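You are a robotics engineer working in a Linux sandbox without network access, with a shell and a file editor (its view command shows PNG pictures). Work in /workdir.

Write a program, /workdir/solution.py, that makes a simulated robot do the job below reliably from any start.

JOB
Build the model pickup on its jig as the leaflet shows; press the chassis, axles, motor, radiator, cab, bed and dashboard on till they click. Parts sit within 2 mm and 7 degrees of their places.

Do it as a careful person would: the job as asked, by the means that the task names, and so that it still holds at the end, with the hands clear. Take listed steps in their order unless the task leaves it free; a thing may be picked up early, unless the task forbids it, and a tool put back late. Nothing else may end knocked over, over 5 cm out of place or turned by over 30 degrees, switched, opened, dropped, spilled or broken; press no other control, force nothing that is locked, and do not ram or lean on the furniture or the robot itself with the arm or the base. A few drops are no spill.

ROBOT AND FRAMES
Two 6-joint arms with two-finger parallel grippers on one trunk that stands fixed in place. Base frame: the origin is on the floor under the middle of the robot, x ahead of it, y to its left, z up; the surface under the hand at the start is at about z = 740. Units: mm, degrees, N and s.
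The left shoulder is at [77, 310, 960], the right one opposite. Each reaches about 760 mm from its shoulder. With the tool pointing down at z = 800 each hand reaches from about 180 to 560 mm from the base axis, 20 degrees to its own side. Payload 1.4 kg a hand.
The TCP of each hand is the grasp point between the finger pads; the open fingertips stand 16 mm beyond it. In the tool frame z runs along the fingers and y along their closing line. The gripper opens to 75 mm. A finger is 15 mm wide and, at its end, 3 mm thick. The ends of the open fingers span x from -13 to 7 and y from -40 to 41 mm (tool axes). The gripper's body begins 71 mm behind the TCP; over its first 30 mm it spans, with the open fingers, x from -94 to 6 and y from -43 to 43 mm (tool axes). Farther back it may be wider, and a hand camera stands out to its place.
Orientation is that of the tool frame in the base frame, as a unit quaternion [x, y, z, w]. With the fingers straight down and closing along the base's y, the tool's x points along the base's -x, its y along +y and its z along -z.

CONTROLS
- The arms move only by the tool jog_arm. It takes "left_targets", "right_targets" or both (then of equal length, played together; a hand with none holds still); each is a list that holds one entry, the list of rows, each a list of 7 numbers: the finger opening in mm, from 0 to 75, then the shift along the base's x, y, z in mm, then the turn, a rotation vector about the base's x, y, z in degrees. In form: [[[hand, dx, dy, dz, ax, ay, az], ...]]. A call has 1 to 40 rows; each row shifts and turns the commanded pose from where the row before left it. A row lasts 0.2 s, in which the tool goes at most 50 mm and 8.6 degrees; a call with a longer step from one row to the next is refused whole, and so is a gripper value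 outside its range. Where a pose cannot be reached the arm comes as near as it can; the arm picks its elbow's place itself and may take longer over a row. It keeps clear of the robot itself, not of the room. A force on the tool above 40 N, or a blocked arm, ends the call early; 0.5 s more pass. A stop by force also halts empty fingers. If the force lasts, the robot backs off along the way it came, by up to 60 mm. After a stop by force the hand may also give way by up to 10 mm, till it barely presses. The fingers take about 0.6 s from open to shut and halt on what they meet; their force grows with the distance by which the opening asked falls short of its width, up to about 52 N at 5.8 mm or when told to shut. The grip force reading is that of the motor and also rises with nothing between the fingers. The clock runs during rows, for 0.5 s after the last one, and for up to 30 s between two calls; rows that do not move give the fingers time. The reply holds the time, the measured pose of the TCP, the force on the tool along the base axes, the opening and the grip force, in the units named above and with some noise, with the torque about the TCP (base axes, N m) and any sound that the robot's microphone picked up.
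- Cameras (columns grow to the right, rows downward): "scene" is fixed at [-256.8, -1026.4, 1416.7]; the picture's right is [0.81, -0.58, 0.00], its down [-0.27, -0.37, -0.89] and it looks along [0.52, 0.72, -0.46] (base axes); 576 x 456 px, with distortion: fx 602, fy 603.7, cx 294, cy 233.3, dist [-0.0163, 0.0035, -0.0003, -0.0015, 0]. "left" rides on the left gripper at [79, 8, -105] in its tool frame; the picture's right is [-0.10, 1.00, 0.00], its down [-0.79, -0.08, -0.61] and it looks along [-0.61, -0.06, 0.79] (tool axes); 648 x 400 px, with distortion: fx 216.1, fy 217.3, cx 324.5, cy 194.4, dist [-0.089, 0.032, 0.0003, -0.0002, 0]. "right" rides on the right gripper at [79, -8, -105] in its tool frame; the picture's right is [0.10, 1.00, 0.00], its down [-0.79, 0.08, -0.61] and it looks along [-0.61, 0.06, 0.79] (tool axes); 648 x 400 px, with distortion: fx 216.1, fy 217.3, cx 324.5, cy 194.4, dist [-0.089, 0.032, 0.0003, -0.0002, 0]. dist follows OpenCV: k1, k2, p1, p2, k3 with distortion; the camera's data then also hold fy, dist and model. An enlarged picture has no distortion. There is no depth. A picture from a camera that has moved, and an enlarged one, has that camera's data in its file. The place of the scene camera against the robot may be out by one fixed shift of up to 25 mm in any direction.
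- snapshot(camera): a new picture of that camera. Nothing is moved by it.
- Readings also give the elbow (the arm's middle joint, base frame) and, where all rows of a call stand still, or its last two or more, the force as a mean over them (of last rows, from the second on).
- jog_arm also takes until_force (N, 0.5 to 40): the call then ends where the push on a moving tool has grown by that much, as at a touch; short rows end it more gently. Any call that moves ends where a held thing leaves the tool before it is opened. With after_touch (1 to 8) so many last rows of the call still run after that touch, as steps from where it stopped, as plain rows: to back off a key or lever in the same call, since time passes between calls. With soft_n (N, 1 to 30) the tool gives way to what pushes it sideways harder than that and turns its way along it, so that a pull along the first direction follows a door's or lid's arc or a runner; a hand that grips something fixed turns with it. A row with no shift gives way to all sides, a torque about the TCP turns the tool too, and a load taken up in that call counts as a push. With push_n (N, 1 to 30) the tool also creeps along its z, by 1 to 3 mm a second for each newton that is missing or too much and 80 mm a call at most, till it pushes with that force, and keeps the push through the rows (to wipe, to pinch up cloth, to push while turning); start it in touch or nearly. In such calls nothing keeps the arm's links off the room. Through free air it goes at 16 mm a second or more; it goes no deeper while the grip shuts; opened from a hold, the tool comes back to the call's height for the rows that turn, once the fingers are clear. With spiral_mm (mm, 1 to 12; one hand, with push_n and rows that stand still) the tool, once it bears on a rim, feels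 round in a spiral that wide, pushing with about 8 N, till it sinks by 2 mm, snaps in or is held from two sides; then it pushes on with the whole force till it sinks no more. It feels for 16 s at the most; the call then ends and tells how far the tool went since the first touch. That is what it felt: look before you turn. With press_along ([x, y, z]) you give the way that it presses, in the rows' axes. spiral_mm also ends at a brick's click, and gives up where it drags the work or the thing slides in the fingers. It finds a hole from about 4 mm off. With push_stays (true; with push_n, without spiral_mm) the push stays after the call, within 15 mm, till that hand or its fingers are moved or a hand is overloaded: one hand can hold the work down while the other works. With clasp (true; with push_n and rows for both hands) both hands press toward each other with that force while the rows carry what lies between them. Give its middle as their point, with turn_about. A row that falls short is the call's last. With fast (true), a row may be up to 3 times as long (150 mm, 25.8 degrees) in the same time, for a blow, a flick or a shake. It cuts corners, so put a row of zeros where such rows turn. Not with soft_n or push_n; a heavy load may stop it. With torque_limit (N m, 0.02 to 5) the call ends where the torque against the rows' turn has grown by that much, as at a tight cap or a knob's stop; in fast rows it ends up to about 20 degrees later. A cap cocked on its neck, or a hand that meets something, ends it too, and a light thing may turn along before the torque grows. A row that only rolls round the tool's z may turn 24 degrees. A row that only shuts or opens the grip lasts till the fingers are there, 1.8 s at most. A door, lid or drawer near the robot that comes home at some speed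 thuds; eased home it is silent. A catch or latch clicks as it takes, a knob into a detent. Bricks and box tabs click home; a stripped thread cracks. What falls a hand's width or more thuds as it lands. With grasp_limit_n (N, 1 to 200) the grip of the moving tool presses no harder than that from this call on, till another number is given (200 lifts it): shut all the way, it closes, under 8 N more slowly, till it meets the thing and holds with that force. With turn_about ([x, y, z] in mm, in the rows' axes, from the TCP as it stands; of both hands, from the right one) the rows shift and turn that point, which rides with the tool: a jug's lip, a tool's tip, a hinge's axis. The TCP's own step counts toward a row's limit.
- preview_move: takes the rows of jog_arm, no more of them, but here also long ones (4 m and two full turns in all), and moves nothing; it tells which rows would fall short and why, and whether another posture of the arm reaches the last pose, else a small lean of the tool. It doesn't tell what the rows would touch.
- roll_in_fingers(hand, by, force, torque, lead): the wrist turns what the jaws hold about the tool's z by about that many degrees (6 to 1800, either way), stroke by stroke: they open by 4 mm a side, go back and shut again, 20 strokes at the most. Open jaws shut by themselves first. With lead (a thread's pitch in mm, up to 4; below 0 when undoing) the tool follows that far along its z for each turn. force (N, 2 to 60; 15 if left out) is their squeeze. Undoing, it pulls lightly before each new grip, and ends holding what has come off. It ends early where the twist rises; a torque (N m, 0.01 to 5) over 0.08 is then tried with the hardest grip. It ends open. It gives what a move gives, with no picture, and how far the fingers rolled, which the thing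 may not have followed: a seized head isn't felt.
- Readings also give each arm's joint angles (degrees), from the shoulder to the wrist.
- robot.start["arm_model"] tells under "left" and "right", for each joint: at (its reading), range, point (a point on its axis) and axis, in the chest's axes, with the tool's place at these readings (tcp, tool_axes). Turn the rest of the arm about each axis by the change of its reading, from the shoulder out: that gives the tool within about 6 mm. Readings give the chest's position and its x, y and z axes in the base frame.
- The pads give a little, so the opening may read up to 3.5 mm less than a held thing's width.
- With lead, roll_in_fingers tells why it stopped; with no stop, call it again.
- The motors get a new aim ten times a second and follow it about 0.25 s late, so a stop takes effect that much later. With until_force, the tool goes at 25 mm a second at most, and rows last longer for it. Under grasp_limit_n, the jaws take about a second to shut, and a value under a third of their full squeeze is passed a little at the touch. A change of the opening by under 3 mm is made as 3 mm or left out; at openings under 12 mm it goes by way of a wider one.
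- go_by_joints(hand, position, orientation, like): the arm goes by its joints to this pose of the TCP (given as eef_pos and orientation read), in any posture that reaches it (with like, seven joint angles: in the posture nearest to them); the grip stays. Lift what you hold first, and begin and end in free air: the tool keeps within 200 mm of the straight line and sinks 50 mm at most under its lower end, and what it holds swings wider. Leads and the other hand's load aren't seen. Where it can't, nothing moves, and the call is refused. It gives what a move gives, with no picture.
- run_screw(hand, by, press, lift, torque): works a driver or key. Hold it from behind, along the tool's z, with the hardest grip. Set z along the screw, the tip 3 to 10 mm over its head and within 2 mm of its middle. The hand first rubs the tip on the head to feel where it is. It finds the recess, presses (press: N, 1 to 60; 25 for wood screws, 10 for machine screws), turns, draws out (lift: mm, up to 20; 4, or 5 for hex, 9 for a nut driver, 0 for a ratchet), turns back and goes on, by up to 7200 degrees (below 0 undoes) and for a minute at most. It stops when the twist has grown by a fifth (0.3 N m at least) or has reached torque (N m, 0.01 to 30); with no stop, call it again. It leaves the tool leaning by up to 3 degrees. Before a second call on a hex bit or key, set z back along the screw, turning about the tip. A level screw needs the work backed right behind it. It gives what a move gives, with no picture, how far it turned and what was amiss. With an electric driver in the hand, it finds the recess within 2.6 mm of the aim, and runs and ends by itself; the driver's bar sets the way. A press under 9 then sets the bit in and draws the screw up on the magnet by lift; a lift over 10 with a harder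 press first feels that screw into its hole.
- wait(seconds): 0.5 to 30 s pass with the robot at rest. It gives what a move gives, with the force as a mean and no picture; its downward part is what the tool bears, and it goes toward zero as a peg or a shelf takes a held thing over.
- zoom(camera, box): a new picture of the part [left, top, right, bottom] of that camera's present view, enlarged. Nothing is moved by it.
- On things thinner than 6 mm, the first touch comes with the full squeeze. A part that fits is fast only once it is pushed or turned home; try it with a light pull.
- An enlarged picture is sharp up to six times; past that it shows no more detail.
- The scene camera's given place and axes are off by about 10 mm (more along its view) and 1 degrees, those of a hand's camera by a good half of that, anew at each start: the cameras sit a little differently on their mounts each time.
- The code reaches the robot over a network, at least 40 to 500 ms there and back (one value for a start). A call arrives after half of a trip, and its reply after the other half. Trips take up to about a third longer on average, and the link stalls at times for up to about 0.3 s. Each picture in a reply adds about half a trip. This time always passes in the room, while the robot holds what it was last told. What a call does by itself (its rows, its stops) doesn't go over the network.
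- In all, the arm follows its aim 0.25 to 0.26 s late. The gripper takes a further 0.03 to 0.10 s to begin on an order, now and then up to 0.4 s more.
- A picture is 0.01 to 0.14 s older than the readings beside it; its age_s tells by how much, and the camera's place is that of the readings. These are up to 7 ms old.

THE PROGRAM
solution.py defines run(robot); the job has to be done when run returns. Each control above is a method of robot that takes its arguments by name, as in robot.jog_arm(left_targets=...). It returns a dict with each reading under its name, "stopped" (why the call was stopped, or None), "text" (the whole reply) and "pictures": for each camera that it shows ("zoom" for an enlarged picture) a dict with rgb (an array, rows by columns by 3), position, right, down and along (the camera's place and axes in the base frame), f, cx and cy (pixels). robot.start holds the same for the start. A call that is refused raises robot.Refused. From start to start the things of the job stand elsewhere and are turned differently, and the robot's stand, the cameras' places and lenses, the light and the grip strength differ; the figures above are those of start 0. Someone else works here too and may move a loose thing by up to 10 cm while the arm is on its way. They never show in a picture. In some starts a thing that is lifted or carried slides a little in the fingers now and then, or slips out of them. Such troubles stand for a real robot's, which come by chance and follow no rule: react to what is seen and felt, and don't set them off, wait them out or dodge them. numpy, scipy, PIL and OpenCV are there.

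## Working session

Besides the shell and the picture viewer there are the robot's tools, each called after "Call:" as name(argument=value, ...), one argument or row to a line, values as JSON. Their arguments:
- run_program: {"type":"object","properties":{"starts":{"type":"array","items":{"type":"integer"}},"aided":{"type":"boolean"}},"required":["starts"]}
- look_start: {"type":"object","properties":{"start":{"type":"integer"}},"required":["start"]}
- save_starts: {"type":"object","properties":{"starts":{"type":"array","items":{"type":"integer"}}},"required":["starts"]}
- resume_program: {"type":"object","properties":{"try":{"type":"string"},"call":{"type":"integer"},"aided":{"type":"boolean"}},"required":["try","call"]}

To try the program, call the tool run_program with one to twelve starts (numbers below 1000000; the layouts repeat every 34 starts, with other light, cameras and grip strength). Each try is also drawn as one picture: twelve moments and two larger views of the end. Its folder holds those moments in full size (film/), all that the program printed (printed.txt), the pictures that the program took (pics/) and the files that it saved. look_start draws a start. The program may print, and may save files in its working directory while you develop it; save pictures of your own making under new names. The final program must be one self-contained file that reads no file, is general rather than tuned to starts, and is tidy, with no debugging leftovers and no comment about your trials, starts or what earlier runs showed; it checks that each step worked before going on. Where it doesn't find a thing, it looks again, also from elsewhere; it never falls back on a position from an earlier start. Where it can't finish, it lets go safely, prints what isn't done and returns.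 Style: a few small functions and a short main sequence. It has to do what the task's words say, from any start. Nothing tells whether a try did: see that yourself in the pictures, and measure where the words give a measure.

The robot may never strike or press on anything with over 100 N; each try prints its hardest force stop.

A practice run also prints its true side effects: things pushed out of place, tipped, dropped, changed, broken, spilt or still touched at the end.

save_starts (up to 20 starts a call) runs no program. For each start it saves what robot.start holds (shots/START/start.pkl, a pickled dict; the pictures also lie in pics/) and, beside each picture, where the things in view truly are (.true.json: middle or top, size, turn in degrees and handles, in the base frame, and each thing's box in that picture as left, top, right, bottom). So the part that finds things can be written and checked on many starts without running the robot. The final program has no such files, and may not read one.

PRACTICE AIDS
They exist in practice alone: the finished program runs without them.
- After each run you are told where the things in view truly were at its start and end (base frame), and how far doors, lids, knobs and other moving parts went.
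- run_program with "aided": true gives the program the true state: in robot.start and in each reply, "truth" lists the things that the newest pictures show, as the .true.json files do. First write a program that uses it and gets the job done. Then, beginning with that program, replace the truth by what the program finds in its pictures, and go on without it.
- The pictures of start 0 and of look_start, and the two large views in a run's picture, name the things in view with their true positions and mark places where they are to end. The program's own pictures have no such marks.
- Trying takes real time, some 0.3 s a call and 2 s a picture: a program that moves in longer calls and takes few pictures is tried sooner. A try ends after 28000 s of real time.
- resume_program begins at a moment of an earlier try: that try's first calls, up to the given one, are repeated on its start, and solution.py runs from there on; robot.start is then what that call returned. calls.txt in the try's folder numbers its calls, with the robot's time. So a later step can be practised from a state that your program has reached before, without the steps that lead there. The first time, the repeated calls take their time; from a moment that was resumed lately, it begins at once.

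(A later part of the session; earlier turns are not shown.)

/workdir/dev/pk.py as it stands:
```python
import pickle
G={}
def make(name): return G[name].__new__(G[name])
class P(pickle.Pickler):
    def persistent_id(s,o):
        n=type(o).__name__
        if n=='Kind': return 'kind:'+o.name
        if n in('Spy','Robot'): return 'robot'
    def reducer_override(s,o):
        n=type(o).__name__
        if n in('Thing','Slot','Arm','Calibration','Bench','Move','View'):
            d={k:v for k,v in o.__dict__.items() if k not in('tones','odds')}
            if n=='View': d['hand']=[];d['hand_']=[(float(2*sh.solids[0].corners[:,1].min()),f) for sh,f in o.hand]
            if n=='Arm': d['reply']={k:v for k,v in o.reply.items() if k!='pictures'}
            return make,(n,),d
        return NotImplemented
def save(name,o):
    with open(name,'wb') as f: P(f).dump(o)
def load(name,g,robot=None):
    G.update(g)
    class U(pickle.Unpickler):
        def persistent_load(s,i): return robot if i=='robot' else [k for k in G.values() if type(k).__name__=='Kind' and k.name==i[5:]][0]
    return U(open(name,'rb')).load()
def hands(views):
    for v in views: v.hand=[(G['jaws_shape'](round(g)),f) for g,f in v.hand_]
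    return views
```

```bash
cd /workdir && cat src/08_bench.py; cat dev/h.py; cat dev/sum.sh
```

```text
# ---------------------------------------------------------------- the bench and the room on it

@dataclass(eq=False)
class Thing:
    kind: Kind
    pose: np.ndarray
    quality: float = 0.0
    built_in: bool = False

    @property
    def loose(self):
        return self.kind in PARTS and not self.built_in

    @property
    def samples(self):
        """Some points all over it."""
        return apply(self.pose, self.kind.shape.cloud[::len(self.kind.shape.cloud) // 30])

    @property
    def inner(self):
        """Points just under its skin."""
        return apply(self.pose, self.kind.shape.skin[:, :3] - 1.3 * self.kind.shape.skin[:, 3:6])

    @property
    def middle(self):
        return apply(self.pose, self.kind.shape.middle)

    @property
    def evidence(self):
        """How much of the pictures it explains; parts stand upright more often than not."""
        eyes = apply(inv(self.pose), self.middle + 500 * (spin(2, [0, 120, 240]) @ spin(1, 30))[:, :3, 2])
        length = np.mean([self.kind.shape.seen_edges(eye)[:, 3].sum() for eye in eyes])
        return (self.quality - 0.4 + 0.04 * (self.pose[2, 2] > 0.9)) * length ** 0.6

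    @property
    def footprint(self):
        return cv2.convexHull(apply(self.pose, self.kind.shape.outline)[:, :2].astype(np.float32))[:, 0]

    @property
    def heights(self):
        return np.percentile(apply(self.pose, self.kind.shape.outline)[:, 2], (0, 100))


def on_mat(points, margin):
    return (abs(points[..., 0] - MAT_DEPTH / 2) < MAT_DEPTH / 2 + margin) & (abs(points[..., 1]) < MAT_HALF_WIDTH + margin)


def ground(points):
    """Height of the mat or the table under points."""
    return np.where(on_mat(points, 3), 0.0, -MAT_THICKNESS)


def room_in(shape, frame, points, reach):
    """How near the points come to a shape, up to the reach."""
    local = apply(inv(frame), points)
    near = ((local > shape.corners.min(0) - reach) & (local < shape.corners.max(0) + reach)).all(1)
    return shape.depth(local[near], reach).min(initial=reach)


def room_below(corners, frames):
    points = apply(frames, corners)
    return (points[..., 2] - ground(points)).min(-1)


def settled(kind, frame):
    """The pose in which a part comes to rest on the bare bench when it is let go in this one."""
    rests = np.array([rest for rest, _ in kind.rests])[:, None] @ kind.turns
    up = max(rests[..., 2, :3].reshape(-1, 3), key=lambda up: up @ frame[2, :3])
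    frame = stepped(kind.shape, frame, np.r_[0, 0, 0, Rotation.align_vectors([Z], [frame[:3, :3] @ up])[0].as_rotvec(degrees=True)])
    return moved(frame, -room_below(kind.shape.outline, frame) * Z)


def drop_of(thing, points):
    """How far a thing can fall before it meets the bench or the points."""
    heights = np.arange(0, room_below(thing.kind.shape.outline, thing.pose) + 2, 2)
    return next((height for height in heights if room_in(thing.kind.shape, moved(thing.pose, -height * Z), points, 2) < 1), max(heights, default=0))


def arm_balls(arm, q):
    """Middles of balls of 55 mm that cover the forearm."""
    frames = links(arm.side, q)
    elbow, wrist = (apply(arm.calibration.base, frames[k][..., :3, 3]) for k in (2, 3))
    return np.stack([wrist + share * (elbow - wrist) for share in (0, 0.25, 0.5)], -2)


def room_at_trunk(arm, tools):
    """How near the hand comes to the shelf on which the arms stand."""
    points = apply(inv(arm.calibration.base) @ tools, np.r_[hand_shape(50).outline, hand_shape(50).edges[::25, :3]])
    return np.minimum(np.maximum(points[..., 0] - 162, points[..., 2] - 858), points[..., 0] - 130).min(-1)


def room_from(things, spots):
    """How far spots lie outside of the things' footprints."""
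    footprints = [thing.footprint for thing in things]
    return np.array([min((-cv2.pointPolygonTest(footprint, tuple(spot), True) for footprint in footprints), default=99)
                     for spot in spots[:, :2].tolist()])


def parked(arm):
    """The tool's pose, in the base frame, when the arm is out of the way."""
    return tool_down((250, -430 * arm.side, 1000))


class Bench:
    """What stands on the table, and the arms' ways over it."""
    LIFTS = ((-99, 0), *itertools.product((50, 80, 115, 150), (0, 0.2)), *itertools.product((80, 130, 180), (0.4, 0.7, 1)))

    def __init__(self, arms):
        self.arms = arms
        self.things, self.clutter, self.slots = [], np.zeros((0, 3)), []
        self.suspects, self.failed_moves, self.truck_lost = [], [], False

    def all_of(self, kind):
        return [thing for thing in self.things if thing.kind is kind]

    @property
    def truck(self):
        """The jig and the parts on it."""
        return self.all_of(JIG) + [thing for thing in self.things if thing.built_in]

    @property
    def model(self):
        """The parts as they are to stand."""
        return [Thing(slot.kind, slot.place) for slot in self.slots]

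    def move_truck(self, frame):
        jig, *parts = self.truck
        for part in parts:
            part.pose = frame @ inv(jig.pose) @ part.pose
        jig.pose = frame

    def add(self, things):
        self.things += things
        self.clutter = self.clutter[room_from(things, self.clutter) > 12]

    def missing(self, kinds):
        counts = {kind: kind.count - len(self.all_of(kind)) for kind in kinds}
        return {kind: count for kind, count in counts.items() if count > 0}

    def beside(self, thing):
        """The other things, which it cannot reach into. The wheels stand in slots of the rack."""
        return [other for other in self.things if other is not thing and (other.kind, thing.kind) != (RACK, WHEEL)]

    def around(self, *but):
        return [(thing.kind.shape, thing.pose) for thing in self.things if thing not in but]

    def points(self, *but):
        return np.vstack([self.clutter, *(apply(frame, shape.cloud) for shape, frame in self.around(*but))])

    def room_on_way(self, arm, postures, points, shapes):
        """The least room of the arm and of the shapes at its tool in these postures."""
        tools, least = arm.calibration.tool(postures, 0), 15.0
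        for tool, balls in zip(tools, arm_balls(arm, postures)):
            for shape, held in shapes:
                high = points[points[:, 2] > apply(tool @ held, shape.outline)[:, 2].min() - least]
                least = min(least, room_in(shape, tool @ held, high, least), room_below(shape.outline, tool @ held))
            high = points[points[:, 2] > balls[:, 2].min() - 70]
            least = min(least, norm(high[:, None] - balls, axis=2).min(initial=np.inf) - 55)
        return min(least, room_at_trunk(arm, tools).min())

    def way_to(self, arm, tool):
        """The postures on the lowest way that rises clear of things before it crosses over, or None.
        A long way leads over anything that may have been moved."""
        points, start, goal, ways = self.points(arm.load), arm.q, arm.exact_joints(tool), []
        needed = self.room_on_way(arm, np.array([start, goal]), points, arm.shapes()) - 1
        for height, share in self.LIFTS[int(norm(step_to(arm.tool, tool)[:2]) > 60):]:
            stops = [start, *(arm.raised(q, height, share) for q in (start, goal)), goal]
            legs = [np.linspace(a, b, int(abs(b - a).max() / 2.5) + 2) for a, b in zip(stops, stops[1:])]
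            if joint_margin(np.vstack(legs)).min() > min(0, joint_margin(start) - 1):
                up, over, down = (self.room_on_way(arm, leg, points, arm.shapes()) for leg in legs)
                if min(up, over, down) >= min(needed - 1, 2):
                    ways.append((max(needed - up, needed - down, (14 - over) / 4), stops))
                    if ways[-1][0] <= 0:
                        break
        if not ways:
            return None
        stops = min(ways, key=lambda way: way[0])[1]
        return [q for last, q in zip(stops, stops[1:]) if abs(q - last).max() > 0.01] or [goal]

    def travel(self, arm, tool, alone=False):
        """Moves an arm through free air to a pose, with the other one out of the way."""
        for other in self.arms:
            if other is not arm and not alone:
                self.park(other)
        for stride in (30 if arm.load else 40, 15):
            way = self.way_to(arm, tool)
            if way and arm.through(way, rest=2, stride=stride):
                return arm.anchor()
            if room_at_trunk(arm, arm.tool) < 5:
                arm.straight(moved(arm.tool, 20 * arm.calibration.base[:3, 0]))
        raise Mishap("the arm has no free way")

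    def park(self, arm):
        if norm(arm.reading[:3, 3] - parked(arm)[:3, 3]) > 50:
            self.travel(arm, arm.calibration.base @ parked(arm), alone=True)

    def vantages(self, arm, spots, distance):
        """Reachable tool poses in which the camera looks at one of the spots past the fingers, and sees some of the mat."""
        angles = np.array(list(itertools.product(range(-165, 180, 15), range(-45, 60, 15), (-30, 0, 30))))
        tools = tool_down((0, 0, 0), *angles.T)
        cameras = tools @ arm.calibration.mount
        places = np.array(spots)[:, None] - apply(cameras, [distance * unit(np.array([0, -0.45, 1]))])[:, 0]
        tools = pose(places, tools[:, :3, :3]).reshape(-1, 4, 4)
        tools = tools[(arm.margin(tools) > 5) & ((inv(arm.calibration.base) @ tools @ arm.calibration.mount)[:, 0, 3] > 175)]
        tools = tools[(room_at_trunk(arm, tools) > 15) & (room_below(hand_shape(OPEN).outline, tools) > 50)]
        mat = np.array([(x, y, 0) for x in range(30, 331, 60) for y in range(-330, 331, 60)])
        return tools[worth_of_sight(tools @ arm.calibration.mount, mat)[0].sum(1) > 3]

    def go_and_look(self, arm, tools, spots, views, around=()):
        """Takes a picture from the one of the poses that adds most to what the views show of the spots."""
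        cameras = tools @ arm.calibration.mount
        worth, ways = worth_of_sight(cameras, spots)
        for view in views:
            known, known_ways = worth_of_sight(view.camera[None], spots)
            worth *= 1 - 0.95 * np.minimum(known, 1) * np.exp(5 * ((ways * known_ways).sum(-1) - 1))
        worth = worth.mean(1) * (1 - abs(arm.rough_joints(tools) - arm.q).max(1, initial=0) / 600)
        points, shapes, checked = self.points(), [*arm.shapes(), (hand_shape(OPEN), pose())], set()
        while worth.max(initial=0) > 0:
            k = worth.argmax()
            if k in checked and self.way_to(arm, tools[k]):
                self.travel(arm, tools[k])
                if arm.opening != OPEN:
                    arm.grip(OPEN)
                return arm.look()
            roomy = k not in checked and self.room_on_way(arm, arm.joints(tools[k:k + 1]), points, shapes) >= 15
            worth[k] *= roomy and min(1, 1.2 * unhidden(spots, cameras[k, :3, 3], around).mean())
            checked.add(k)
        return None


def worth_of_sight(cameras, spots):
    """How well cameras see spots (steeply, from near by, and clear of the hand), and from which directions."""
    local, ways = apply(inv(cameras), spots), unit(cameras[:, None, :3, 3] - spots)
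    x, y = np.moveaxis(local[..., :2] / np.maximum(local[..., 2:], 1), -1, 0)
    free = (abs(x) < 1.4) & (y > -0.85) & (y < np.where(abs(x) > 0.9, 0.8, -0.05))
    return free * np.clip((ways[..., 2] - 0.4) / 0.35, 0, 1) * 300 / np.maximum(norm(local, axis=-1), 250), ways
import sys,time,json,traceback,os
sys.path.insert(0,'/workdir/dev')
import pk
np.set_printoptions(precision=1,suppress=True,linewidth=250)
ARG=json.load(open('/workdir/dev/arg.json'));ARG.update(ARG.get(os.getcwd().split('start')[-1],{}))
def LOG(*a):
    with open('log.txt','a') as f: print(*a,file=f)
def odd(r): return [l for l in r['text'].splitlines() if not l.startswith(('left_','right_','clock','chest','left joints','right joints','stops so far'))]
class Spy:
    def __init__(s,robot): s.r=robot;s.start=robot.start;s.Refused=robot.Refused;s.n=0;s.clock=0
    def __getattr__(s,k):
        f=getattr(s.r,k)
        def g(*a,**kw):
            s.n+=1
            try: r=f(*a,**kw)
            except s.Refused as e: LOG('  !! refused',s.n,k,str(e)[:200]);raise
            s.clock=r.get('clock',s.clock)
            o=[l for l in odd(r) if k not in('snapshot','zoom') or 'heard' in l]
            if o and o!=['heard: snap']: LOG('  !!',s.n,k,sys._getframe(4).f_code.co_name,' | '.join(o)[:330])
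            return r
        return g
def overlay(view,things,gamma=0.75,col=(0,255,0)):
    im=(255*(view.rgb[...,::-1]/255)**gamma).astype(np.uint8).copy()
    for k,(shape,frame) in enumerate(things):
        e=shape.seen_edges(apply(inv(frame),view.camera[:3,3]));P=apply(frame,e[:,:3])
        ok=in_sight(view,P,[t for j,t in enumerate(things) if j!=k]);T=e[:,4:7]@frame[:3,:3].T*e[:,3:4]*0.22
        for a,b in zip(view.pixels(P-T)[ok],view.pixels(P+T)[ok]):
            cv2.line(im,tuple((a*16).round().astype(int).tolist()),tuple((b*16).round().astype(int).tolist()),col,1,cv2.LINE_AA,4)
    return np.ascontiguousarray(im[::-1,::-1])
SHOTS=[0]
def show(tag,views,things,text='',keep=None):
    os.makedirs('o',exist_ok=True);name='%03d_%s'%(SHOTS[0],tag.replace(' ','_'));SHOTS[0]+=1
    for k,view in enumerate(views):
        im=overlay(view,things)
        for c,w in(((0,0,0),3),((0,255,255),1)): cv2.putText(im,name+' '+text,(3,14),0,.5,c,w)
        cv2.imwrite('o/%s_%d.jpg'%(name,k),im)
    pk.save('o/'+name+'.pkl',(views,[f for _,f in things],keep));return SHOTS[0]-1
def kind_of(shape): return ([k for k in [JIG,RACK,LEAFLET]+PARTS if k.shape is shape]+[JIG])[0]
def describe(T): return '%d/%d'%(round(np.degrees(np.arctan2(-T[1,0],-T[0,0]))),round(np.degrees(np.arccos(-T[2,2].clip(-1,1)))))
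def wrap(name,owner=None):
    def deco(f):
        old=getattr(owner,name) if owner else globals()[name]
        def new(*a,**k): return f(old,*a,**k)
        setattr(owner,name,new) if owner else globals().__setitem__(name,new)
    return deco
LAST={}
def caller(skip=('new','_','fit_here','seen_proud','fit_truck','<genexpr>','<listcomp>')):
    f=sys._getframe(1)
    while f.f_code.co_name in skip: f=f.f_back
    return f.f_code.co_name
@wrap('fit')
def _(old,shape,guess,views,spread,around=()):
    r=old(shape,guess,views,spread,around);who=caller()
    if who=='see_load' and spread[:3,:3].trace()>30 and not (r[2]>LAST['q']+.08 and LAST['q']<.55): return r
    LAST['q']=r[2]
    if who!='examine':
        d=step_to(guess@pose(shape.middle),r[0]@pose(shape.middle));t='q%.2f %s'%(r[2],d.round(1))+(' at slot %s'%step_to(LAST['slot'].place,r[0]@LAST['slot'].on_jig)[:2] if who=='see_truck' else '')
        n=show(who+'_'+kind_of(shape).name,views,[(shape,r[0])],t,(guess,spread,[(kind_of(s),f) for s,f in around]));LOG('    fit',n,who,t,'' if views[0].sure else 'UNSURE')
    return r
@wrap('look_closely')
def _(old,b,t,n,known=()):
    w,c=old(b,t,n,known);W,C=LAST['close'] if known else([],[]);LAST['close']=W+w,C+c;return w,c
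@wrap('likeliest')
def _(old,b,t,g,v,n):
    r=old(b,t,g,v,n)
    if r[0].quality<GOOD or n>2: LOG('    likeliest',n,' | '.join('q%.2f (%d,%d,%d) up%.2f'%(o.quality,*o.middle,o.pose[2,2]) for o in r[:4]))
    return r
@wrap('look_over')
def _(old,*a): LAST['over']=old(*a);return LAST['over']
@wrap('inspect')
def _(old,bench,part,*a):
    was=part.pose;t=time.time();r=old(bench,part,*a);V=sum(LAST['close'],[])
    n=show('inspect_'+part.kind.name,V[len(V)//2:],[(part.kind.shape,part.pose)],'q%.2f'%part.quality,(V,[part]+[t for t in bench.things if t is not part],0,was))
    LOG('  inspect',n,part.kind.name,r,'q%.2f'%part.quality,part.middle,'up%.2f'%part.pose[2,2],'ASKEW'*bool(askew(part.kind,part.pose)),step_to(was,part.pose).round(1),'%d views %.0fs'%(len(V)//2,time.time()-t),'' if all(v.sure for v in V) else 'UNSURE');return r
def stock(old,bench,*a):
    t=time.time();was=list(bench.things);old(bench,*a);SHOTS[0]+=1;pk.save('stock%03d.pkl'%SHOTS[0],(LAST.pop('over'),bench,was))
    LOG('  stock',SHOTS[0],old.__name__,'%.0fs'%(time.time()-t),'missing',[k.name for k in bench.missing(PARTS)],'clutter',len(bench.clutter),'; '.join('%s q%d (%d,%d)%s'%(t.kind.name,100*t.quality,*t.middle[:2],'' if t.pose[2,2]>.99 else ' up%.2f'%t.pose[2,2]) for t in bench.things if t not in was),'suspects',' '.join('%s q%d (%d,%d)'%(t.kind.name,100*t.quality,*t.middle[:2]) for t in bench.suspects if t.kind in bench.missing(PARTS)))
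wrap('take_stock')(stock);wrap('look_around')(stock)
@wrap('find_leaflet')
def _(old,views):
    t=old(views);pk.save('bearings.pkl',views);LOG('  bearings',len(views),'views; leaflet',t and (t.pose[:3,3],turn_of(t.pose),round(t.quality,2)));return t
@wrap('plan')
def _(old,bench,part,*a):
    t=time.time();m=old(bench,part,*a)
    LOG('  plan',part.kind.name,'NONE' if m is None else '%s w%.1f o%s %s>%s %s m%.0f,%.0f'%(m.arm.name,m.width,[round(o-m.width) for o in m.openings],describe(m.source@m.grip),describe(m.target@m.grip),'last' if m.last else 'regrip %s'%m.target[:2,3],m.arm.margin(m.source@m.grip),m.arm.margin(m.target@m.grip)),'%.1fs'%(time.time()-t));return m
@wrap('plan_aside')
def _(old,bench,part):
    m=old(bench,part);LOG('  aside',part.kind.name,'NONE' if m is None else '%s w%.1f %s>%s %s'%(m.arm.name,m.width,describe(m.source@m.grip),describe(m.target@m.grip),m.target[:2,3]));return m
@wrap('set_aside')
def _(old,b,part):
    LAST['b']=b
    try: return old(b,part)
    except Mishap as e: LOG('  MISHAP aside',b.arms[0].robot.n,e);raise
@wrap('creep',Arm)
def _(old,a,goal,way,*tol):
    n=a.robot.n;r=old(a,goal,way,*tol);LOG('    creep',caller(),a.robot.n-n,step_to(goal,a.tool)[:3],r)
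    if not r or a.robot.n-n>5: LOG('\n'.join(RING[-2-(a.robot.n-n):]))
    return r
@wrap('aim',Push)
def _(old,p,depth,force=0,*a,**k):
    old(p,depth,force,*a,**k);LAST.setdefault('push',[]).append('F%d:%.1f/%.0f%s(%.1f,%.1f)'%(force,p.height,p.arm.force@p.slot.way,'*'*p.slot.clicked,*np.delete(p.off,abs(p.slot.way).argmax())))
    if ARG.get('peek') and p.arm.load: peek(p.arm,p.slot)
def peek(a,slot,L=None):
    v=a.look();b=LAST['b'];L=L or a.load;L.pose=a.tool@a.held if a.load else L.pose;c=a.enlarge(v,v.pixels(apply(slot.place,40*np.array([X,Y,-X,-Y]))))
    n=show('peek',[c],[(L.kind.shape,L.pose)]+[(t.kind.shape,t.pose) for t in b.truck],str(step_to(slot.place,L.pose)[:3]));LOG('      peek',n,step_to(slot.place,L.pose)[:3],'lead',a.lead.round(2))
@wrap('ease',Push)
def _(old,p):
    if ARG.get('peek2') and p.arm.load: peek(p.arm,p.slot)
    old(p);LOG('    push',caller(),p.arm.robot.n,' '.join(LAST.pop('push')),'eased %.1f'%(p.off@p.slot.way))
    if ARG.get('peek2') and p.arm.load: peek(p.arm,p.slot);LAST['peek']=p.arm.load
@wrap('grip',Arm)
def _(old,a,o):
    old(a,o)
    if LAST.get('peek'): peek(a,LAST['slot'],LAST.pop('peek'))
@wrap('pick')
def _(old,b,m): old(b,m);LOG('    picked',m.arm.robot.n,'gap',m.arm.gap,'held',step_to(pose(),m.arm.held@m.grip))
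@wrap('advance')
def _(old,b,slot):
    LAST['slot']=slot;LAST['b']=b;a=b.arms[0];pk.save('s%04d.pkl'%a.robot.n,(b,LAST['slots'],a.robot.n,SHOTS[0]))
    try: return old(b,slot)
    except Mishap as e:
        LOG('  MISHAP',a.robot.n,e,[f.name for f in traceback.extract_tb(e.__traceback__) if f.name not in('_','new')][1:]);LAST['bad']=LAST.get('bad',0)+1
        if LAST['bad']>ARG.get('bad',5): LOG('GIVE UP');raise SystemExit
        raise
@wrap('fill')
def _(old,b,slot):
    a=b.arms[0];k=LAST['slots'].index(slot)
    if k>ARG.get('last',99): raise Mishap('dev stop')
    if not slot.clicked: LOG('STEP',k,slot.kind.name,'call',a.robot.n,'clock %.0f real %.0f'%(a.robot.clock,time.time()-LAST['t']))
    return old(b,slot)
@wrap('leaflet_steps')
def _(old,jig): LAST['slots']=old(jig);LOG('jig',jig.pose[:3,3],turn_of(jig.pose));return LAST['slots']
@wrap('run')
def _(old,robot):
    robot=Spy(robot);LAST['t']=time.time()
    if not ARG.get('state'): old(robot)
    else:
        b,slots,robot.n,SHOTS[0]=pk.load('/workdir/runs/'+ARG['state'],globals(),robot);LAST['slots']=b.slots=slots;b.suspects=getattr(b,'suspects',[])
        exec(ARG.get('do',''),globals(),dict(b=b,slots=slots))
        try: print(all(fill(b,s) for s in slots if not s.part or s is [t for t in slots if t.part][-1]) and ARG.get('final') and [fill(b,s) for s in slots])
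        except Mishap as e: print(e)
    import resource;LOG('END call',robot.n,'clock %.0f real %.0f cpu %.0f MB %.0f'%(robot.clock,time.time()-LAST['t'],time.process_time(),resource.getrusage(0).ru_maxrss/1024))
RING=[]
@wrap('play',Arm)
def _(old,a,aims):
    t=a.robot.clock;r=old(a,aims);RING.append('      %d %s rows %d dt %.1f aim %s lead %s off %s F %s'%(a.robot.n,caller(('new','_','through','straight')),len(aims),a.robot.clock-t,joints_for(a.side,a.aim).round(1),np.array2string(a.lead,precision=2),step_to(a.aim,a.reading)[:3],a.force));del RING[:-9];return r
@wrap('straight',Arm)
def _(old,a,goal,*x,**k):
    way=unit(step_to(a.tool,goal)[:3]);old(a,goal,*x,**k);d=step_to(goal,a.tool)[:3];o=step_to(a.aim,a.reading)[:3]
    LOG('      straight',caller(),'across %.1f along %.1f (plain %.1f %.1f)'%(norm(np.cross(d,way)),d@way,norm(np.cross(o,way)),o@way))
#!/bin/bash
# sum.sh NNN : digest of a batch
for d in /workdir/runs/$1_start*; do echo "== ${d##*/} $(grep END $d/log.txt) | $(tail -1 $d/printed.txt | cut -c1-120)"
grep -n "MISHAP\|GIVE\|False\|NONE\|!!\|UNSURE\|likeliest\|missing \['\|ASKEW" $d/log.txt | cut -c1-${2:-170} | head -${3:-14}; done
```

```bash
cd /workdir && bash dev/sum.sh 045 200 12
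```

```text
== 045_start41 END call 692 clock 910 real 603 cpu 66 MB 527 | Not built in: wheel, wheel, wheel, motor, radiator, cab, seat, seat, dashboard, windshield, bed, tank, roll bar, bumper,
3:    likeliest 4 q0.67 (215,0,19) up1.00 | q0.67 (215,0,19) up1.00 | q0.61 (215,0,19) up1.00 | q0.61 (215,0,19) up1.00
144:    likeliest 3 q0.83 (169,98,46) up1.00 | q0.27 (164,91,25) up1.00 | q0.22 (177,88,25) up1.00 | q0.17 (179,108,24) up1.00
145:  inspect 30 wheel True q0.83 [170.   99.   46.9] up1.00 ASKEW [-3.6  0.6 -0.5  0.2 -0.2 -0.3] 3 views 14s 
146:  MISHAP 458 the arm has no free way ['press_home', 'travel']
149:    likeliest 3 q0.77 (169,98,47) up1.00 | q0.27 (164,102,27) up1.00 | q0.23 (169,88,22) up1.00 | q0.16 (169,75,23) up1.00
150:  inspect 33 wheel True q0.77 [169.9  98.6  47.3] up1.00 ASKEW [-3.6  0.5 -0.1 -0.8 -0.3 -0.6] 3 views 12s 
185:    likeliest 3 q0.82 (259,98,46) up1.00 | q0.16 (271,98,23) up1.00 | q0.13 (280,63,21) up1.00 | q0.08 (286,81,10) up-0.00
186:  inspect 44 wheel True q0.82 [259.4  98.2  46.9] up1.00 ASKEW [ 2.2 -0.1 -0.5  1.8  0.3  0.3] 3 views 15s 
187:  MISHAP 595 no finger gets at it ['press_home', 'plan_press']
190:    likeliest 3 q0.83 (259,98,46) up1.00 | q0.15 (272,106,23) up1.00 | q0.13 (278,66,24) up1.00 | q0.09 (286,81,8) up-0.00
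191:  inspect 47 wheel True q0.83 [259.4  98.2  47. ] up1.00 ASKEW [ 2.1 -0.2 -0.4 -1.4  0.3  0.1] 3 views 17s 
192:  MISHAP 627 no finger gets at it ['press_home', 'plan_press']
== 045_start43 END call 1324 clock 2242 real 1426 cpu 199 MB 828 | The pickup is built.
3:    likeliest 4 q0.79 (215,0,18) up1.00 | q0.79 (215,0,18) up1.00 | q0.72 (215,0,18) up1.00 | q0.72 (215,0,18) up1.00
178:    likeliest 2 q0.57 (12,209,6) up0.04 | q0.57 (12,209,6) up0.03 | q0.28 (12,209,5) up-0.07 | q0.25 (12,209,6) up0.01
179:    likeliest 4 q0.58 (12,209,6) up0.07 | q0.58 (12,209,5) up0.07 | q0.55 (12,210,5) up-0.12 | q0.52 (12,209,6) up-0.18
341:    likeliest 3 q0.71 (214,11,96) up1.00 | q0.71 (214,11,96) up1.00
342:  inspect 110 windshield True q0.71 [214.8  11.4  96. ] up1.00 ASKEW [  -0.1   -0.     0.3    0.1   -0.4 -179.5] 3 views 9s 
425:    likeliest 2 q0.55 (89,353,9) up1.00 | q0.55 (89,353,9) up1.00 | q0.46 (86,354,9) up1.00 | q0.50 (91,354,5) up-0.01
426:    likeliest 4 q0.59 (90,354,8) up1.00 | q0.58 (90,354,8) up1.00 | q0.47 (87,356,8) up1.00 | q0.50 (91,354,4) up0.01
427:  inspect 140 bumper True q0.59 [ 90.8 354.6   8.2] up1.00  [ 0.2  0.2  0.4 -0.8 -0.9 -0.2] 4 views 26s UNSURE
460:    likeliest 3 q0.73 (172,98,47) up1.00 | q0.29 (176,107,25) up1.00 | q0.21 (163,95,24) up1.00 | q0.12 (172,88,26) up1.00
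461:  inspect 152 wheel True q0.73 [172.7  98.3  47. ] up1.00 ASKEW [-0.2  0.4 -0.4  2.3 -0.   0.2] 3 views 20s 
463:    likeliest 3 q0.69 (257,98,47) up1.00 | q0.18 (262,89,23) up1.00 | q0.14 (261,107,22) up1.00 | q0.04 (235,129,20) up1.00
464:  inspect 153 wheel True q0.69 [257.4  98.6  47.3] up1.00 ASKEW [ 0.5  0.2 -0.2 -1.7  0.1 -0.2] 3 views 17s 
== 045_start45 END call 1505 clock 1889 real 1298 cpu 162 MB 547 | The pickup is built.
3:    likeliest 4 q0.81 (215,0,18) up1.00 | q0.81 (215,0,18) up1.00 | q0.74 (215,0,18) up1.00 | q0.74 (215,0,18) up1.00
147:    likeliest 3 q0.85 (172,-87,47) up1.00 | q0.28 (176,-77,24) up1.00 | q0.24 (174,-97,17) up1.00
148:  inspect 48 wheel True q0.85 [172.2 -87.6  47.2] up1.00 ASKEW [-1.4 -0.1 -0.3 -2.1  0.  -0.4] 3 views 9s 
330:    likeliest 3 q0.67 (215,11,95) up1.00 | q0.67 (215,11,95) up1.00
331:  inspect 114 windshield True q0.67 [215.1  11.6  95.7] up1.00 ASKEW [  0.1   0.5  -0.   -0.4   0.7 179.9] 3 views 12s 
447:    likeliest 3 q0.77 (172,98,47) up1.00 | q0.42 (175,87,26) up1.00 | q0.36 (173,106,25) up1.00 | q0.04 (180,128,7) up0.01
448:  inspect 156 wheel True q0.77 [172.2  98.6  47.4] up1.00 ASKEW [-1.   0.6 -0.1 -1.6 -0.3  0.7] 3 views 14s 
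453:    likeliest 3 q0.86 (172,-87,47) up1.00 | q0.33 (174,-77,24) up1.00 | q0.26 (173,-97,19) up1.00 | q0.02 (180,-105,7) up-0.00
454:  inspect 159 wheel True q0.86 [172.5 -87.6  47.4] up1.00 ASKEW [-1.2  0.2 -0.1  1.5  0.1  0. ] 3 views 15s 
464:    likeliest 3 q0.65 (228,-28,68) up1.00 | q0.24 (263,-53,17) up1.00 | q0.17 (230,-28,69) up0.99 | q0.16 (263,-51,17) up1.00
465:  inspect 166 seat True q0.65 [229.  -28.7  68.2] up1.00 ASKEW [ 0.1 -0.1 -0.7  0.1 -0.7 -0.5] 3 views 12s 
476:    likeliest 3 q0.77 (215,119,50) up1.00 | q0.63 (215,116,50) up1.00 | q0.35 (186,108,5) up-0.91 | q0.26 (184,110,5) up-0.91
== 045_start46 END call 1377 clock 2331 real 1457 cpu 187 MB 832 | The pickup is built.
3:    likeliest 4 q0.76 (215,0,18) up1.00 | q0.75 (215,0,18) up1.00 | q0.68 (215,0,18) up1.00 | q0.68 (215,0,18) up1.00
58:    fit 17 see_load q0.59 [ 0.3  0.3  0.7 -0.3 -0.1 -0.1] UNSURE
279:  inspect 85 seat True q0.65 [ -7.2 -26.1  15.7] up0.94 ASKEW [-0.4 -0.3  0.1 -1.3 -0.7 -0.5] 2 views 9s 
443:    likeliest 2 q0.50 (68,366,5) up0.98 | q0.50 (68,366,5) up0.98 | q0.44 (70,368,4) up0.98 | q0.47 (70,368,0) up-0.14
444:    likeliest 4 q0.54 (68,365,7) up0.98 | q0.54 (68,365,7) up0.98 | q0.50 (70,367,1) up-0.98 | q0.45 (70,368,6) up0.98
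445:  inspect 141 bumper True q0.54 [ 68.5 365.9   7.2] up0.98 ASKEW [-0.5  0.4  0.7 -1.7  1.2 -0.1] 4 views 20s UNSURE
480:    creep enter 1 [-1.   2.1 16.1] False
495:    likeliest 3 q0.74 (172,98,47) up1.00 | q0.29 (173,105,24) up1.00 | q0.12 (170,86,22) up1.00 | q0.07 (182,130,9) up0.00
496:  inspect 155 wheel True q0.74 [172.1  98.4  47. ] up1.00 ASKEW [-0.3  0.5 -0.5 -0.2  0.1 -0.1] 3 views 20s 
501:    likeliest 3 q0.78 (172,-87,47) up1.00 | q0.28 (172,-81,20) up1.00 | q0.23 (172,-95,20) up1.00 | q-0.01 (175,-101,8) up0.00
502:  inspect 158 wheel True q0.78 [172.4 -87.7  47.8] up1.00 ASKEW [-1.6  0.3  0.3  1.9  0.1 -0.1] 3 views 16s 
510:    likeliest 3 q0.76 (258,-87,47) up1.00 | q0.39 (263,-93,26) up1.00 | q0.37 (263,-80,24) up1.00 | q0.25 (254,-57,20) up1.00
== 045_start47 END call 613 clock 780 real 562 cpu 69 MB 826 | Not built in: wheel, motor, radiator, cab, seat, seat, dashboard, windshield, bed, tank, roll bar, bumper, bumper.
3:    likeliest 4 q0.80 (215,0,18) up1.00 | q0.80 (215,0,18) up1.00 | q0.73 (215,0,18) up1.00 | q0.73 (215,0,18) up1.00
95:    likeliest 3 q0.83 (171,98,47) up1.00 | q0.29 (166,90,29) up1.00 | q0.24 (175,72,23) up1.00 | q0.14 (173,109,22) up1.00
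96:  inspect 28 wheel True q0.83 [172.   98.2  47.2] up1.00 ASKEW [-1.4  0.  -0.2 -0.1 -0.2 -0.6] 3 views 14s 
159:    fit 50 enter q0.86 [ 1.8 -1.  -0.8 -0.2 -1.3 -2.4] UNSURE
163:    likeliest 3 q0.80 (260,-87,47) up1.00 | q0.28 (269,-82,27) up1.00 | q0.22 (260,-98,19) up1.00 | q0.07 (247,-115,24) up1.00
164:  inspect 53 wheel True q0.80 [260.7 -87.6  47.2] up1.00 ASKEW [ 2.9 -0.3 -0.3  0.7  0.4 -0.6] 3 views 9s 
165:  MISHAP 574 no finger gets at it ['press_home', 'plan_press']
168:    likeliest 3 q0.73 (260,-87,47) up1.00 | q0.33 (263,-82,26) up1.00 | q0.15 (244,-105,22) up1.00 | q0.08 (275,-82,5) up0.00
169:  inspect 56 wheel True q0.73 [260.7 -87.6  47.1] up1.00 ASKEW [ 3.  -0.2 -0.4  0.9  0.5 -0.9] 3 views 9s 
170:  MISHAP 586 no finger gets at it ['press_home', 'plan_press']
173:    likeliest 3 q0.71 (260,-87,47) up1.00 | q0.26 (268,-77,26) up1.00 | q0.19 (261,-95,21) up1.00 | q0.17 (242,-114,23) up1.00
174:  inspect 59 wheel True q0.71 [260.5 -87.7  47.1] up1.00 ASKEW [ 3.  -0.2 -0.4  1.9  0.5 -1. ] 3 views 11s 
== 045_start50 END call 273 clock 536 real 461 cpu 160 MB 540 | Not built in: chassis, axle, axle, wheel, wheel, wheel, wheel, motor, radiator, cab, seat, seat, dashboard, windshield, 
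3:    likeliest 4 q0.74 (215,0,19) up1.00 | q0.74 (215,0,19) up1.00 | q0.69 (215,0,18) up1.00 | q0.69 (215,0,18) up1.00
36:  plan chassis NONE 4.2s
37:  plan chassis NONE 3.0s
38:  plan chassis NONE 2.9s
39:  plan chassis NONE 3.3s
40:  plan chassis NONE 3.0s
41:  plan chassis NONE 2.6s
42:  plan chassis NONE 2.7s
43:  plan chassis NONE 3.0s
44:  plan chassis NONE 3.0s
45:  MISHAP 244 the fingers find no way to take it ['make_room']
47:  plan chassis NONE 3.4s
```

```bash
cd /workdir && for s in 41 47 43; do echo == $s; awk '/^STEP [3-6] /{p=1} /^STEP 7 /{p=0} p' runs/045_start$s/log.txt | grep "STEP\|push\|seen_proud\|enter q\|height_in\|inspect\|MISHAP" | cut -c1-200 | head -36; done
```

```text
== 41
STEP 3 wheel call 371 clock 533 real 385
  inspect 22 wheel True q0.77 [192.4 301.4  26.9] up1.00  [-0.   0.3 -0.3 -0.2  0.6  0.7] 2 views 13s 
    push enter 426 F0:16.5/3(-0.4,-0.8) F2:15.9/3(0.1,-0.9) F2:15.8/4(0.3,-1.3) F2:15.9/-2(0.3,-2.3) F2:2.9/-3(-1.4,1.3) F2:0.4/5(0.3,1.3) F4:-0.2/11(0.6,0.9) F0:3.7/-1(0.2,0.6) eased 3.7
    fit 27 enter q0.81 [-4.1  0.4  0.3  0.   0.9 -0.2] 
    fit 29 height_in q0.82 [-4.   0.6  0.2 -0.1 -0.1 -0.2] 
  inspect 30 wheel True q0.83 [170.   99.   46.9] up1.00 ASKEW [-3.6  0.6 -0.5  0.2 -0.2 -0.3] 3 views 14s 
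  MISHAP 458 the arm has no free way ['press_home', 'travel']
    fit 32 height_in q0.78 [-3.5  0.3  0.1  0.1  0.  -0.3] 
  inspect 33 wheel True q0.77 [169.9  98.6  47.3] up1.00 ASKEW [-3.6  0.5 -0.1 -0.8 -0.3 -0.6] 3 views 12s 
    push press_home 499 F0:-0.7/10(0.2,0.2) F2:-1.9/3(0.5,-0.1) F4:-2.1/1(0.9,-0.3) F0:0.2/-2(2.8,-4.6) eased 0.2
    fit 35 height_in q0.86 [-0.5  0.3 -0.3  0.3  1.2 -1.1] 
STEP 4 wheel call 508 clock 707 real 484
  inspect 36 wheel True q0.81 [236.9 299.8  27.1] up1.00  [-1.3 -1.3 -0.2  0.2 -1.   1. ] 2 views 11s 
    push enter 563 F0:16.4/4(0.2,1.5) F2:15.1/3(0.6,3.5) F2:15.3/3(0.6,2.3) F2:15.2/5(0.3,1.0) F2:9.3/-1(-1.0,-1.1) F2:1.1/7(-0.7,-0.7) F4:-0.9/5(-1.1,-1.2) F0:1.2/-0(-0.8,0.2) eased 1.2
    fit 41 enter q0.88 [ 1.9 -0.2  0.5  0.1  0.2  0. ] 
    fit 43 height_in q0.90 [ 2.1 -0.1 -0.3 -0.2  0.2  0.1] 
  inspect 44 wheel True q0.82 [259.4  98.2  46.9] up1.00 ASKEW [ 2.2 -0.1 -0.5  1.8  0.3  0.3] 3 views 15s 
  MISHAP 595 no finger gets at it ['press_home', 'plan_press']
    fit 46 height_in q0.85 [ 2.1 -0.1 -0.2  0.1  0.2  0.2] 
  inspect 47 wheel True q0.83 [259.4  98.2  47. ] up1.00 ASKEW [ 2.1 -0.2 -0.4 -1.4  0.3  0.1] 3 views 17s 
  MISHAP 627 no finger gets at it ['press_home', 'plan_press']
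    fit 49 height_in q0.85 [ 2.1 -0.1 -0.2  0.1  0.2  0.1] 
  inspect 50 wheel True q0.82 [259.5  98.2  46.9] up1.00 ASKEW [ 2.2 -0.3 -0.5  1.4  0.3  0. ] 3 views 14s 
  MISHAP 659 no finger gets at it ['press_home', 'plan_press']
    fit 52 height_in q0.85 [ 2.1 -0.1 -0.2  0.1  0.1  0.1] 
  inspect 53 wheel True q0.83 [259.4  98.2  46.9] up1.00 ASKEW [ 2.1 -0.3 -0.5  1.2  0.4  0.1] 3 views 13s 
  MISHAP 691 no finger gets at it ['press_home', 'plan_press']
== 47
STEP 3 wheel call 349 clock 451 real 350
  inspect 20 wheel True q0.81 [192.  301.5  27.8] up1.00  [-0.4  0.4  1.  -0.2  0.7  0.5] 2 views 9s 
    push enter 386 F0:15.4/2(-0.2,-0.1) F2:3.2/-1(-0.6,0.4) F2:0.3/4(0.5,0.8) F4:-0.2/16(0.6,0.6) F0:1.8/1(0.2,0.2) eased 1.8
    fit 25 enter q0.82 [-1.8  0.   0.3  0.1  0.5 -0.5] 
    fit 27 height_in q0.83 [-1.8  0.3  0.2  0.2 -0.1 -0.4] 
  inspect 28 wheel True q0.83 [172.   98.2  47.2] up1.00 ASKEW [-1.4  0.  -0.2 -0.1 -0.2 -0.6] 3 views 14s 
STEP 4 wheel call 413 clock 524 real 402
  inspect 29 wheel True q0.75 [236.8 301.4  27.1] up1.00  [-1.5  0.5  0.3 -0.2 -0.9 -0.1] 2 views 9s 
    push enter 454 F0:14.5/3(1.2,-0.9) F2:5.7/1(0.3,-1.1) F2:-1.4/8(-0.2,-0.2) F4:-1.9/9(0.0,-0.4) F0:-0.5/-5(-0.1,0.3) eased -0.5
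    fit 34 enter q0.88 [-0.   0.2  0.7  0.  -0.   0.3] 
    fit 36 height_in q0.87 [ 0.   0.3  0.5 -0.3 -0.   0.2] 
STEP 5 wheel call 461 clock 577 real 434
  inspect 37 wheel True q0.78 [144.2 301.8  26.6] up1.00  [-2.3  0.7 -0.2 -0.   1.1 -0.5] 2 views 8s 
    push enter 502 F0:16.5/4(-1.3,-0.2) F2:6.2/2(-0.1,0.9) F2:0.3/6(0.3,0.5) F4:-0.4/6(0.5,0.9) F0:0.4/2(0.1,-0.3) eased 0.4
    fit 42 enter q0.89 [-0.6  0.2 -0.2  0.2  0.3 -0.3] 
    fit 44 height_in q0.86 [-0.5  0.2 -0.  -0.2  0.1 -0.2] 
STEP 6 wheel call 509 clock 638 real 472
  inspect 45 wheel True q0.76 [280.3 301.6  27.8] up1.00  [-3.7  0.7  1.1  0.3 -2.2 -0.6] 2 views 8s 
    push enter 556 F0:16.5/3(1.1,1.6) F2:13.7/4(0.4,1.9) F2:13.0/1(0.8,3.0) F2:3.6/2(1.4,3.9) F4:0.0/3(1.6,3.2) F0:0.5/-4(1.6,3.1) eased 0.5
    fit 50 enter q0.86 [ 1.8 -1.  -0.8 -0.2 -1.3 -2.4] UNSURE
    fit 52 height_in q0.88 [ 2.9 -0.2 -0.4 -0.   0.1 -0.8] 
  inspect 53 wheel True q0.80 [260.7 -87.6  47.2] up1.00 ASKEW [ 2.9 -0.3 -0.3  0.7  0.4 -0.6] 3 views 9s 
  MISHAP 574 no finger gets at it ['press_home', 'plan_press']
    fit 55 height_in q0.86 [ 2.7 -0.   0.1 -0.4  0.2 -0.7] 
  inspect 56 wheel True q0.73 [260.7 -87.6  47.1] up1.00 ASKEW [ 3.  -0.2 -0.4  0.9  0.5 -0.9] 3 views 9s 
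  MISHAP 586 no finger gets at it ['press_home', 'plan_press']
    fit 58 height_in q0.77 [ 2.7 -0.2 -0.3  0.1  0.3 -0.4] 
  inspect 59 wheel True q0.71 [260.5 -87.7  47.1] up1.00 ASKEW [ 3.  -0.2 -0.4  1.9  0.5 -1. ] 3 views 11s 
  MISHAP 600 no finger gets at it ['press_home', 'plan_press']
    fit 61 height_in q0.86 [ 2.8  0.   0.1 -0.4  0.2 -0.7] 
  inspect 62 wheel True q0.72 [260.6 -87.7  47.1] up1.00 ASKEW [ 3.  -0.1 -0.4  0.5  0.6 -1. ] 3 views 8s 
  MISHAP 612 no finger gets at it ['press_home', 'plan_press']
== 43
STEP 3 wheel call 282 clock 497 real 377
  inspect 20 wheel True q0.70 [192.4 301.3  27.9] up1.00  [ 0.3  0.   1.2 -0.2 -0.4  0.3] 2 views 11s 
    push enter 322 F0:16.2/3(-0.2,-0.3) F2:9.3/1(-0.4,0.0) F2:-0.1/5(-0.0,0.6) F4:-0.4/7(-0.1,0.4) F0:0.5/-1(-0.4,0.5) eased 0.5
    fit 25 enter q0.78 [-0.8  0.   0.4 -0.1  0.4 -0.4] 
    fit 27 height_in q0.77 [-0.6 -0.   0.2  0.4 -0.1 -0.3] 
STEP 4 wheel call 329 clock 567 real 423
  inspect 28 wheel True q0.71 [237.5 301.5  27.5] up1.00  [-0.6  0.3  0.8 -0.2 -0.1  0.4] 2 views 8s 
    push enter 372 F0:15.4/2(0.7,-0.2) F2:3.6/2(0.3,-0.2) F2:-0.8/5(0.5,0.4) F4:-2.5/-0(1.0,-0.1) F0:-0.4/3(0.2,0.7) eased -0.4
    fit 33 enter q0.86 [-0.3  0.5  0.6  0.2  0.4  0.4] 
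    fit 35 height_in q0.82 [-0.2  0.4  0.  -0.1  0.2  0.8] 
STEP 5 wheel call 379 clock 646 real 464
  inspect 36 wheel True q0.68 [144.2 301.5  27.2] up1.00  [-1.9  0.3  0.3  0.2 -0.6  0.9] 2 views 9s 
    push enter 421 F0:16.0/1(-0.8,-0.2) F2:4.1/-1(-0.4,0.1) F2:0.1/4(-0.1,0.1) F4:-0.6/2(-0.0,0.4) F0:0.8/6(-0.1,-0.8) eased 0.8
    fit 41 enter q0.83 [-0.6  0.  -0.2  0.   0.1 -0.3] 
    fit 43 height_in q0.83 [-0.6  0.  -0.  -0.2 -0.1  0. ] 
STEP 6 wheel call 430 clock 724 real 507
  inspect 44 wheel True q0.77 [281.2 301.4  27.5] up1.00  [-2.9  0.1  0.5  0.1  0.   1.2] 2 views 9s 
    push enter 479 F0:16.5/3(1.2,0.5) F2:1.5/4(0.2,-0.1) F2:-1.1/6(0.1,0.1) F4:-2.0/6(-0.1,0.1) F0:-0.7/8(-0.1,0.6) eased -0.7
    fit 49 enter q0.84 [ 0.5  0.1  0.3 -0.2  0.3 -0. ] 
    fit 51 height_in q0.86 [ 0.5 -0.1 -0.6 -0.   0.2  0.1] 
STEP 3 wheel call 1188 clock 2014 real 1297
  inspect 152 wheel True q0.73 [172.7  98.3  47. ] up1.00 ASKEW [-0.2  0.4 -0.4  2.3 -0.   0.2] 3 views 20s 
STEP 4 wheel call 1214 clock 2057 real 1317
  inspect 153 wheel True q0.69 [257.4  98.6  47.3] up1.00 ASKEW [ 0.5  0.2 -0.2 -1.7  0.1 -0.2] 3 views 17s 
STEP 5 wheel call 1238 clock 2092 real 1333
  inspect 154 wheel True q0.82 [173.7 -87.9  47.1] up1.00 ASKEW [-0.2  0.2 -0.3 -1.2  0.1 -0.1] 3 views 10s 
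STEP 6 wheel call 1248 clock 2110 real 1344
  inspect 155 wheel True q0.76 [258.2 -87.6  47.1] up1.00 ASKEW [ 0.3  0.1 -0.4 -2.3  0.4 -0.3] 3 views 15s 
STEP 10 seat call 1264 clock 2134 real 1358
  inspect 156 seat True q0.58 [201.9 -28.6  68.4] up1.00 ASKEW [-0.5  0.1 -0.4 -0.4  0.7 -0.8] 5 views 24s 
STEP 11 seat call 1279 clock 2171 real 1383
    fit 158 height_in q0.70 [-0.2 -0.  -0.1 -0.   0.3  0.1] 
STEP 13 windshield call 1282 clock 2171 real 1387
    fit 160 height_in q0.69 [-0.2  0.3  0.7 -0.2 -0.2  0.5] 
STEP 15 tank call 1287 clock 2179 real 1391
    fit 162 height_in q0.68 [-0.5  0.3  0.7  0.  -0.1  0.3] 
```

```bash
cd /workdir && cat dev/ed.py dev/near.py dev/pw.py dev/pall.py; cat build.py
```

```text
def edit(p,*pairs):
    p='/workdir/'+p;s=open(p).read()
    for a,b in pairs:
        if isinstance(a,tuple):
            i=s.index(a[0]);j=s.index(a[1],i) if a[1] else len(s);s=s[:i]+b+s[j:]
        else:
            assert s.count(a)==1,(p,a,s.count(a));s=s.replace(a,b)
    open(p,'w').write(s)
import sys,glob,json;sys.path[:0]=['/workdir','/workdir/dev']
from lib import *
def truth(s):
    T={}
    for f in glob.glob('shots/%d/**/*.true.json'%s,recursive=True):
        for t in json.load(open(f))['things']: T[(t['name'],tuple(t['centre']))]=t
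    return list(T.values())
if __name__=='__main__':
  for s in range(20):
    T=truth(s);jig=[t for t in T if 'jig' in t['name']]
    if not jig: print(s,'no jig');continue
    j=jig[0];out=[]
    best=None
    J=Thing(JIG,spin(2,j['yaw']+180,(*j['centre'][:2],0)))
    ghosts=[Thing(sl.kind,sl.place) for sl in leaflet_steps(J)]
    for t in T:
        if any(w in t['name'] for w in('jig','mat','leaflet','rack','wheel','table')): continue
        sx,sy,_=t['size'];P=apply(spin(2,t['yaw'],(*t['centre'][:2],0)),np.array([(a*sx/2,b*sy/2,0) for a in np.linspace(-1,1,5) for b in np.linspace(-1,1,5)]))
        d=room_from(ghosts,P).min()
        if d<35: out.append('%s %d'%(t['name'].split()[-1],d))
        if t['tilt']>4: out.append('[%s tilt%d z%d]'%(t['name'].split()[-1],t['tilt'],t['foot_top_z'][0]))
    print(s,len(T),'jig yaw',j['yaw'],'; '.join(out))
"""offline: costs of the grips for the next slot. usage: pw.py run/sNNNN.pkl [x y z of part]"""
import sys,time;sys.path[:0]=['/workdir','/workdir/dev']
import lib,pk
from lib import *
np.set_printoptions(precision=1,suppress=True,linewidth=200)
def describe(T): return '%d/%d'%(round(np.degrees(np.arctan2(-T[1,0],-T[0,0]))),round(np.degrees(np.arccos(-T[2,2].clip(-1,1)))))
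def state(f):
    b,slots,n,_=pk.load('/workdir/runs/'+f,vars(lib));b.slots=slots;b.suspects=getattr(b,'suspects',[])
    slot=next(s for s in slots if s.part is None);part=min((t for t in b.all_of(slot.kind) if not t.built_in),key=lambda t:norm(t.middle-slot.place[:3,3]));return b,slot,part
def told(m): return 'NONE' if m is None else '%s w%.1f o%s %s>%s %s m%.0f,%.0f'%(m.arm.name,m.width,[round(o-m.width) for o in m.openings],describe(m.source@m.grip),describe(m.target@m.grip),'last' if m.last else 'regrip %s'%m.target[:2,3],m.arm.margin(m.source@m.grip),m.arm.margin(m.target@m.grip))
if __name__=='__main__':
    b,slot,part=state(sys.argv[1]);kind=part.kind;points=b.points(part);print(part.middle,slot.place[:3,3],b.arms[0].calibration.base[:3,3],[ (t.kind.name,t.middle) for t in b.things if t.kind in(LEAFLET,RACK)])
    grips=kind.turns[:,None]@grips_of(kind)[0]
    for name,S in(('start',Stage(b,kind,points,part.pose@grips)),('goal',Stage(b,kind,points,slot.place@grips,way=slot.way,care=2))):
        c0=S.costs.copy();S.check_all();print(name)
        for g in range(len(S.grips)):
            if S.grips[g][0,1]<0: continue
            print(' grip',g,S.grips[g][:3,2],S.grips[g][:3,3],'c%.1f'%grips_of(kind)[2][g],*['%s %s raw %.1f now %.1f |'%(b.arms[a].name,describe(S.tools[c0[:,a,g].argmin(),g]),c0[:,a,g].min(),S.costs[:,a,g].min()) for a in(0,1)]) if np.isfinite(c0[:,:,g]).any() and S.grips[g][2,2]>-2 else 0
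"""plans for all kinds in all rests: pall.py RUN/sNNNN [kind..]"""
import sys,glob;sys.path[:0]=['/workdir','/workdir/dev']
from st import *
b,slots,*_=pk.load('runs/%s.pkl'%sys.argv[1],vars(lib));b.things=[t for t in b.things if t.kind not in PARTS];b.failed_moves=[];b.slots=slots
old=lib.checked_route;L={}
def cr(*a): L['r']=old(*a);return L['r']
lib.checked_route=cr
def d(T): return '%d'%round(np.degrees(np.arctan2(-T[2,0],-T[2,2])))+('s%d'%np.degrees(np.arcsin(T[2,1])) if abs(T[2,1])>.15 else '')
done=set()
for s in slots:
    k=s.kind
    if k not in done and (len(sys.argv)<3 or k.name in sys.argv[2:]):
        done.add(k);out=[];t=time.time()
        for rest,st in k.rests:
            p=Thing(k,spin(2,40,(60,-150,0))@rest);m=plan(b,p,s);c,R=L['r']
            out.append('%s st%d: '%(str(rest[2,:3].round(1)+0).replace(' ',''),st)+('NONE' if m is None else '%d '%c+','.join('w%d %s>%s'%(x[0].widths[x[3]],d(x[0].tools[x[1],x[3]]),d(y[0].tools[y[1],y[3]])) for x,y in zip(R[::2],R[1::2]))))
        print(k.name,'%.0fs'%(time.time()-t),' | '.join(out),flush=True)
    b.things.append(Thing(k,s.place,1,True))
import glob,sys
src=''.join(open(f).read() for f in sorted(glob.glob('/workdir/src/*.py')))
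extra=''.join('\n\n'+open(f).read() for f in sys.argv[1:])
open('/workdir/solution.py','w').write(src+extra)
open('/workdir/lib.py','w').write(src)
```

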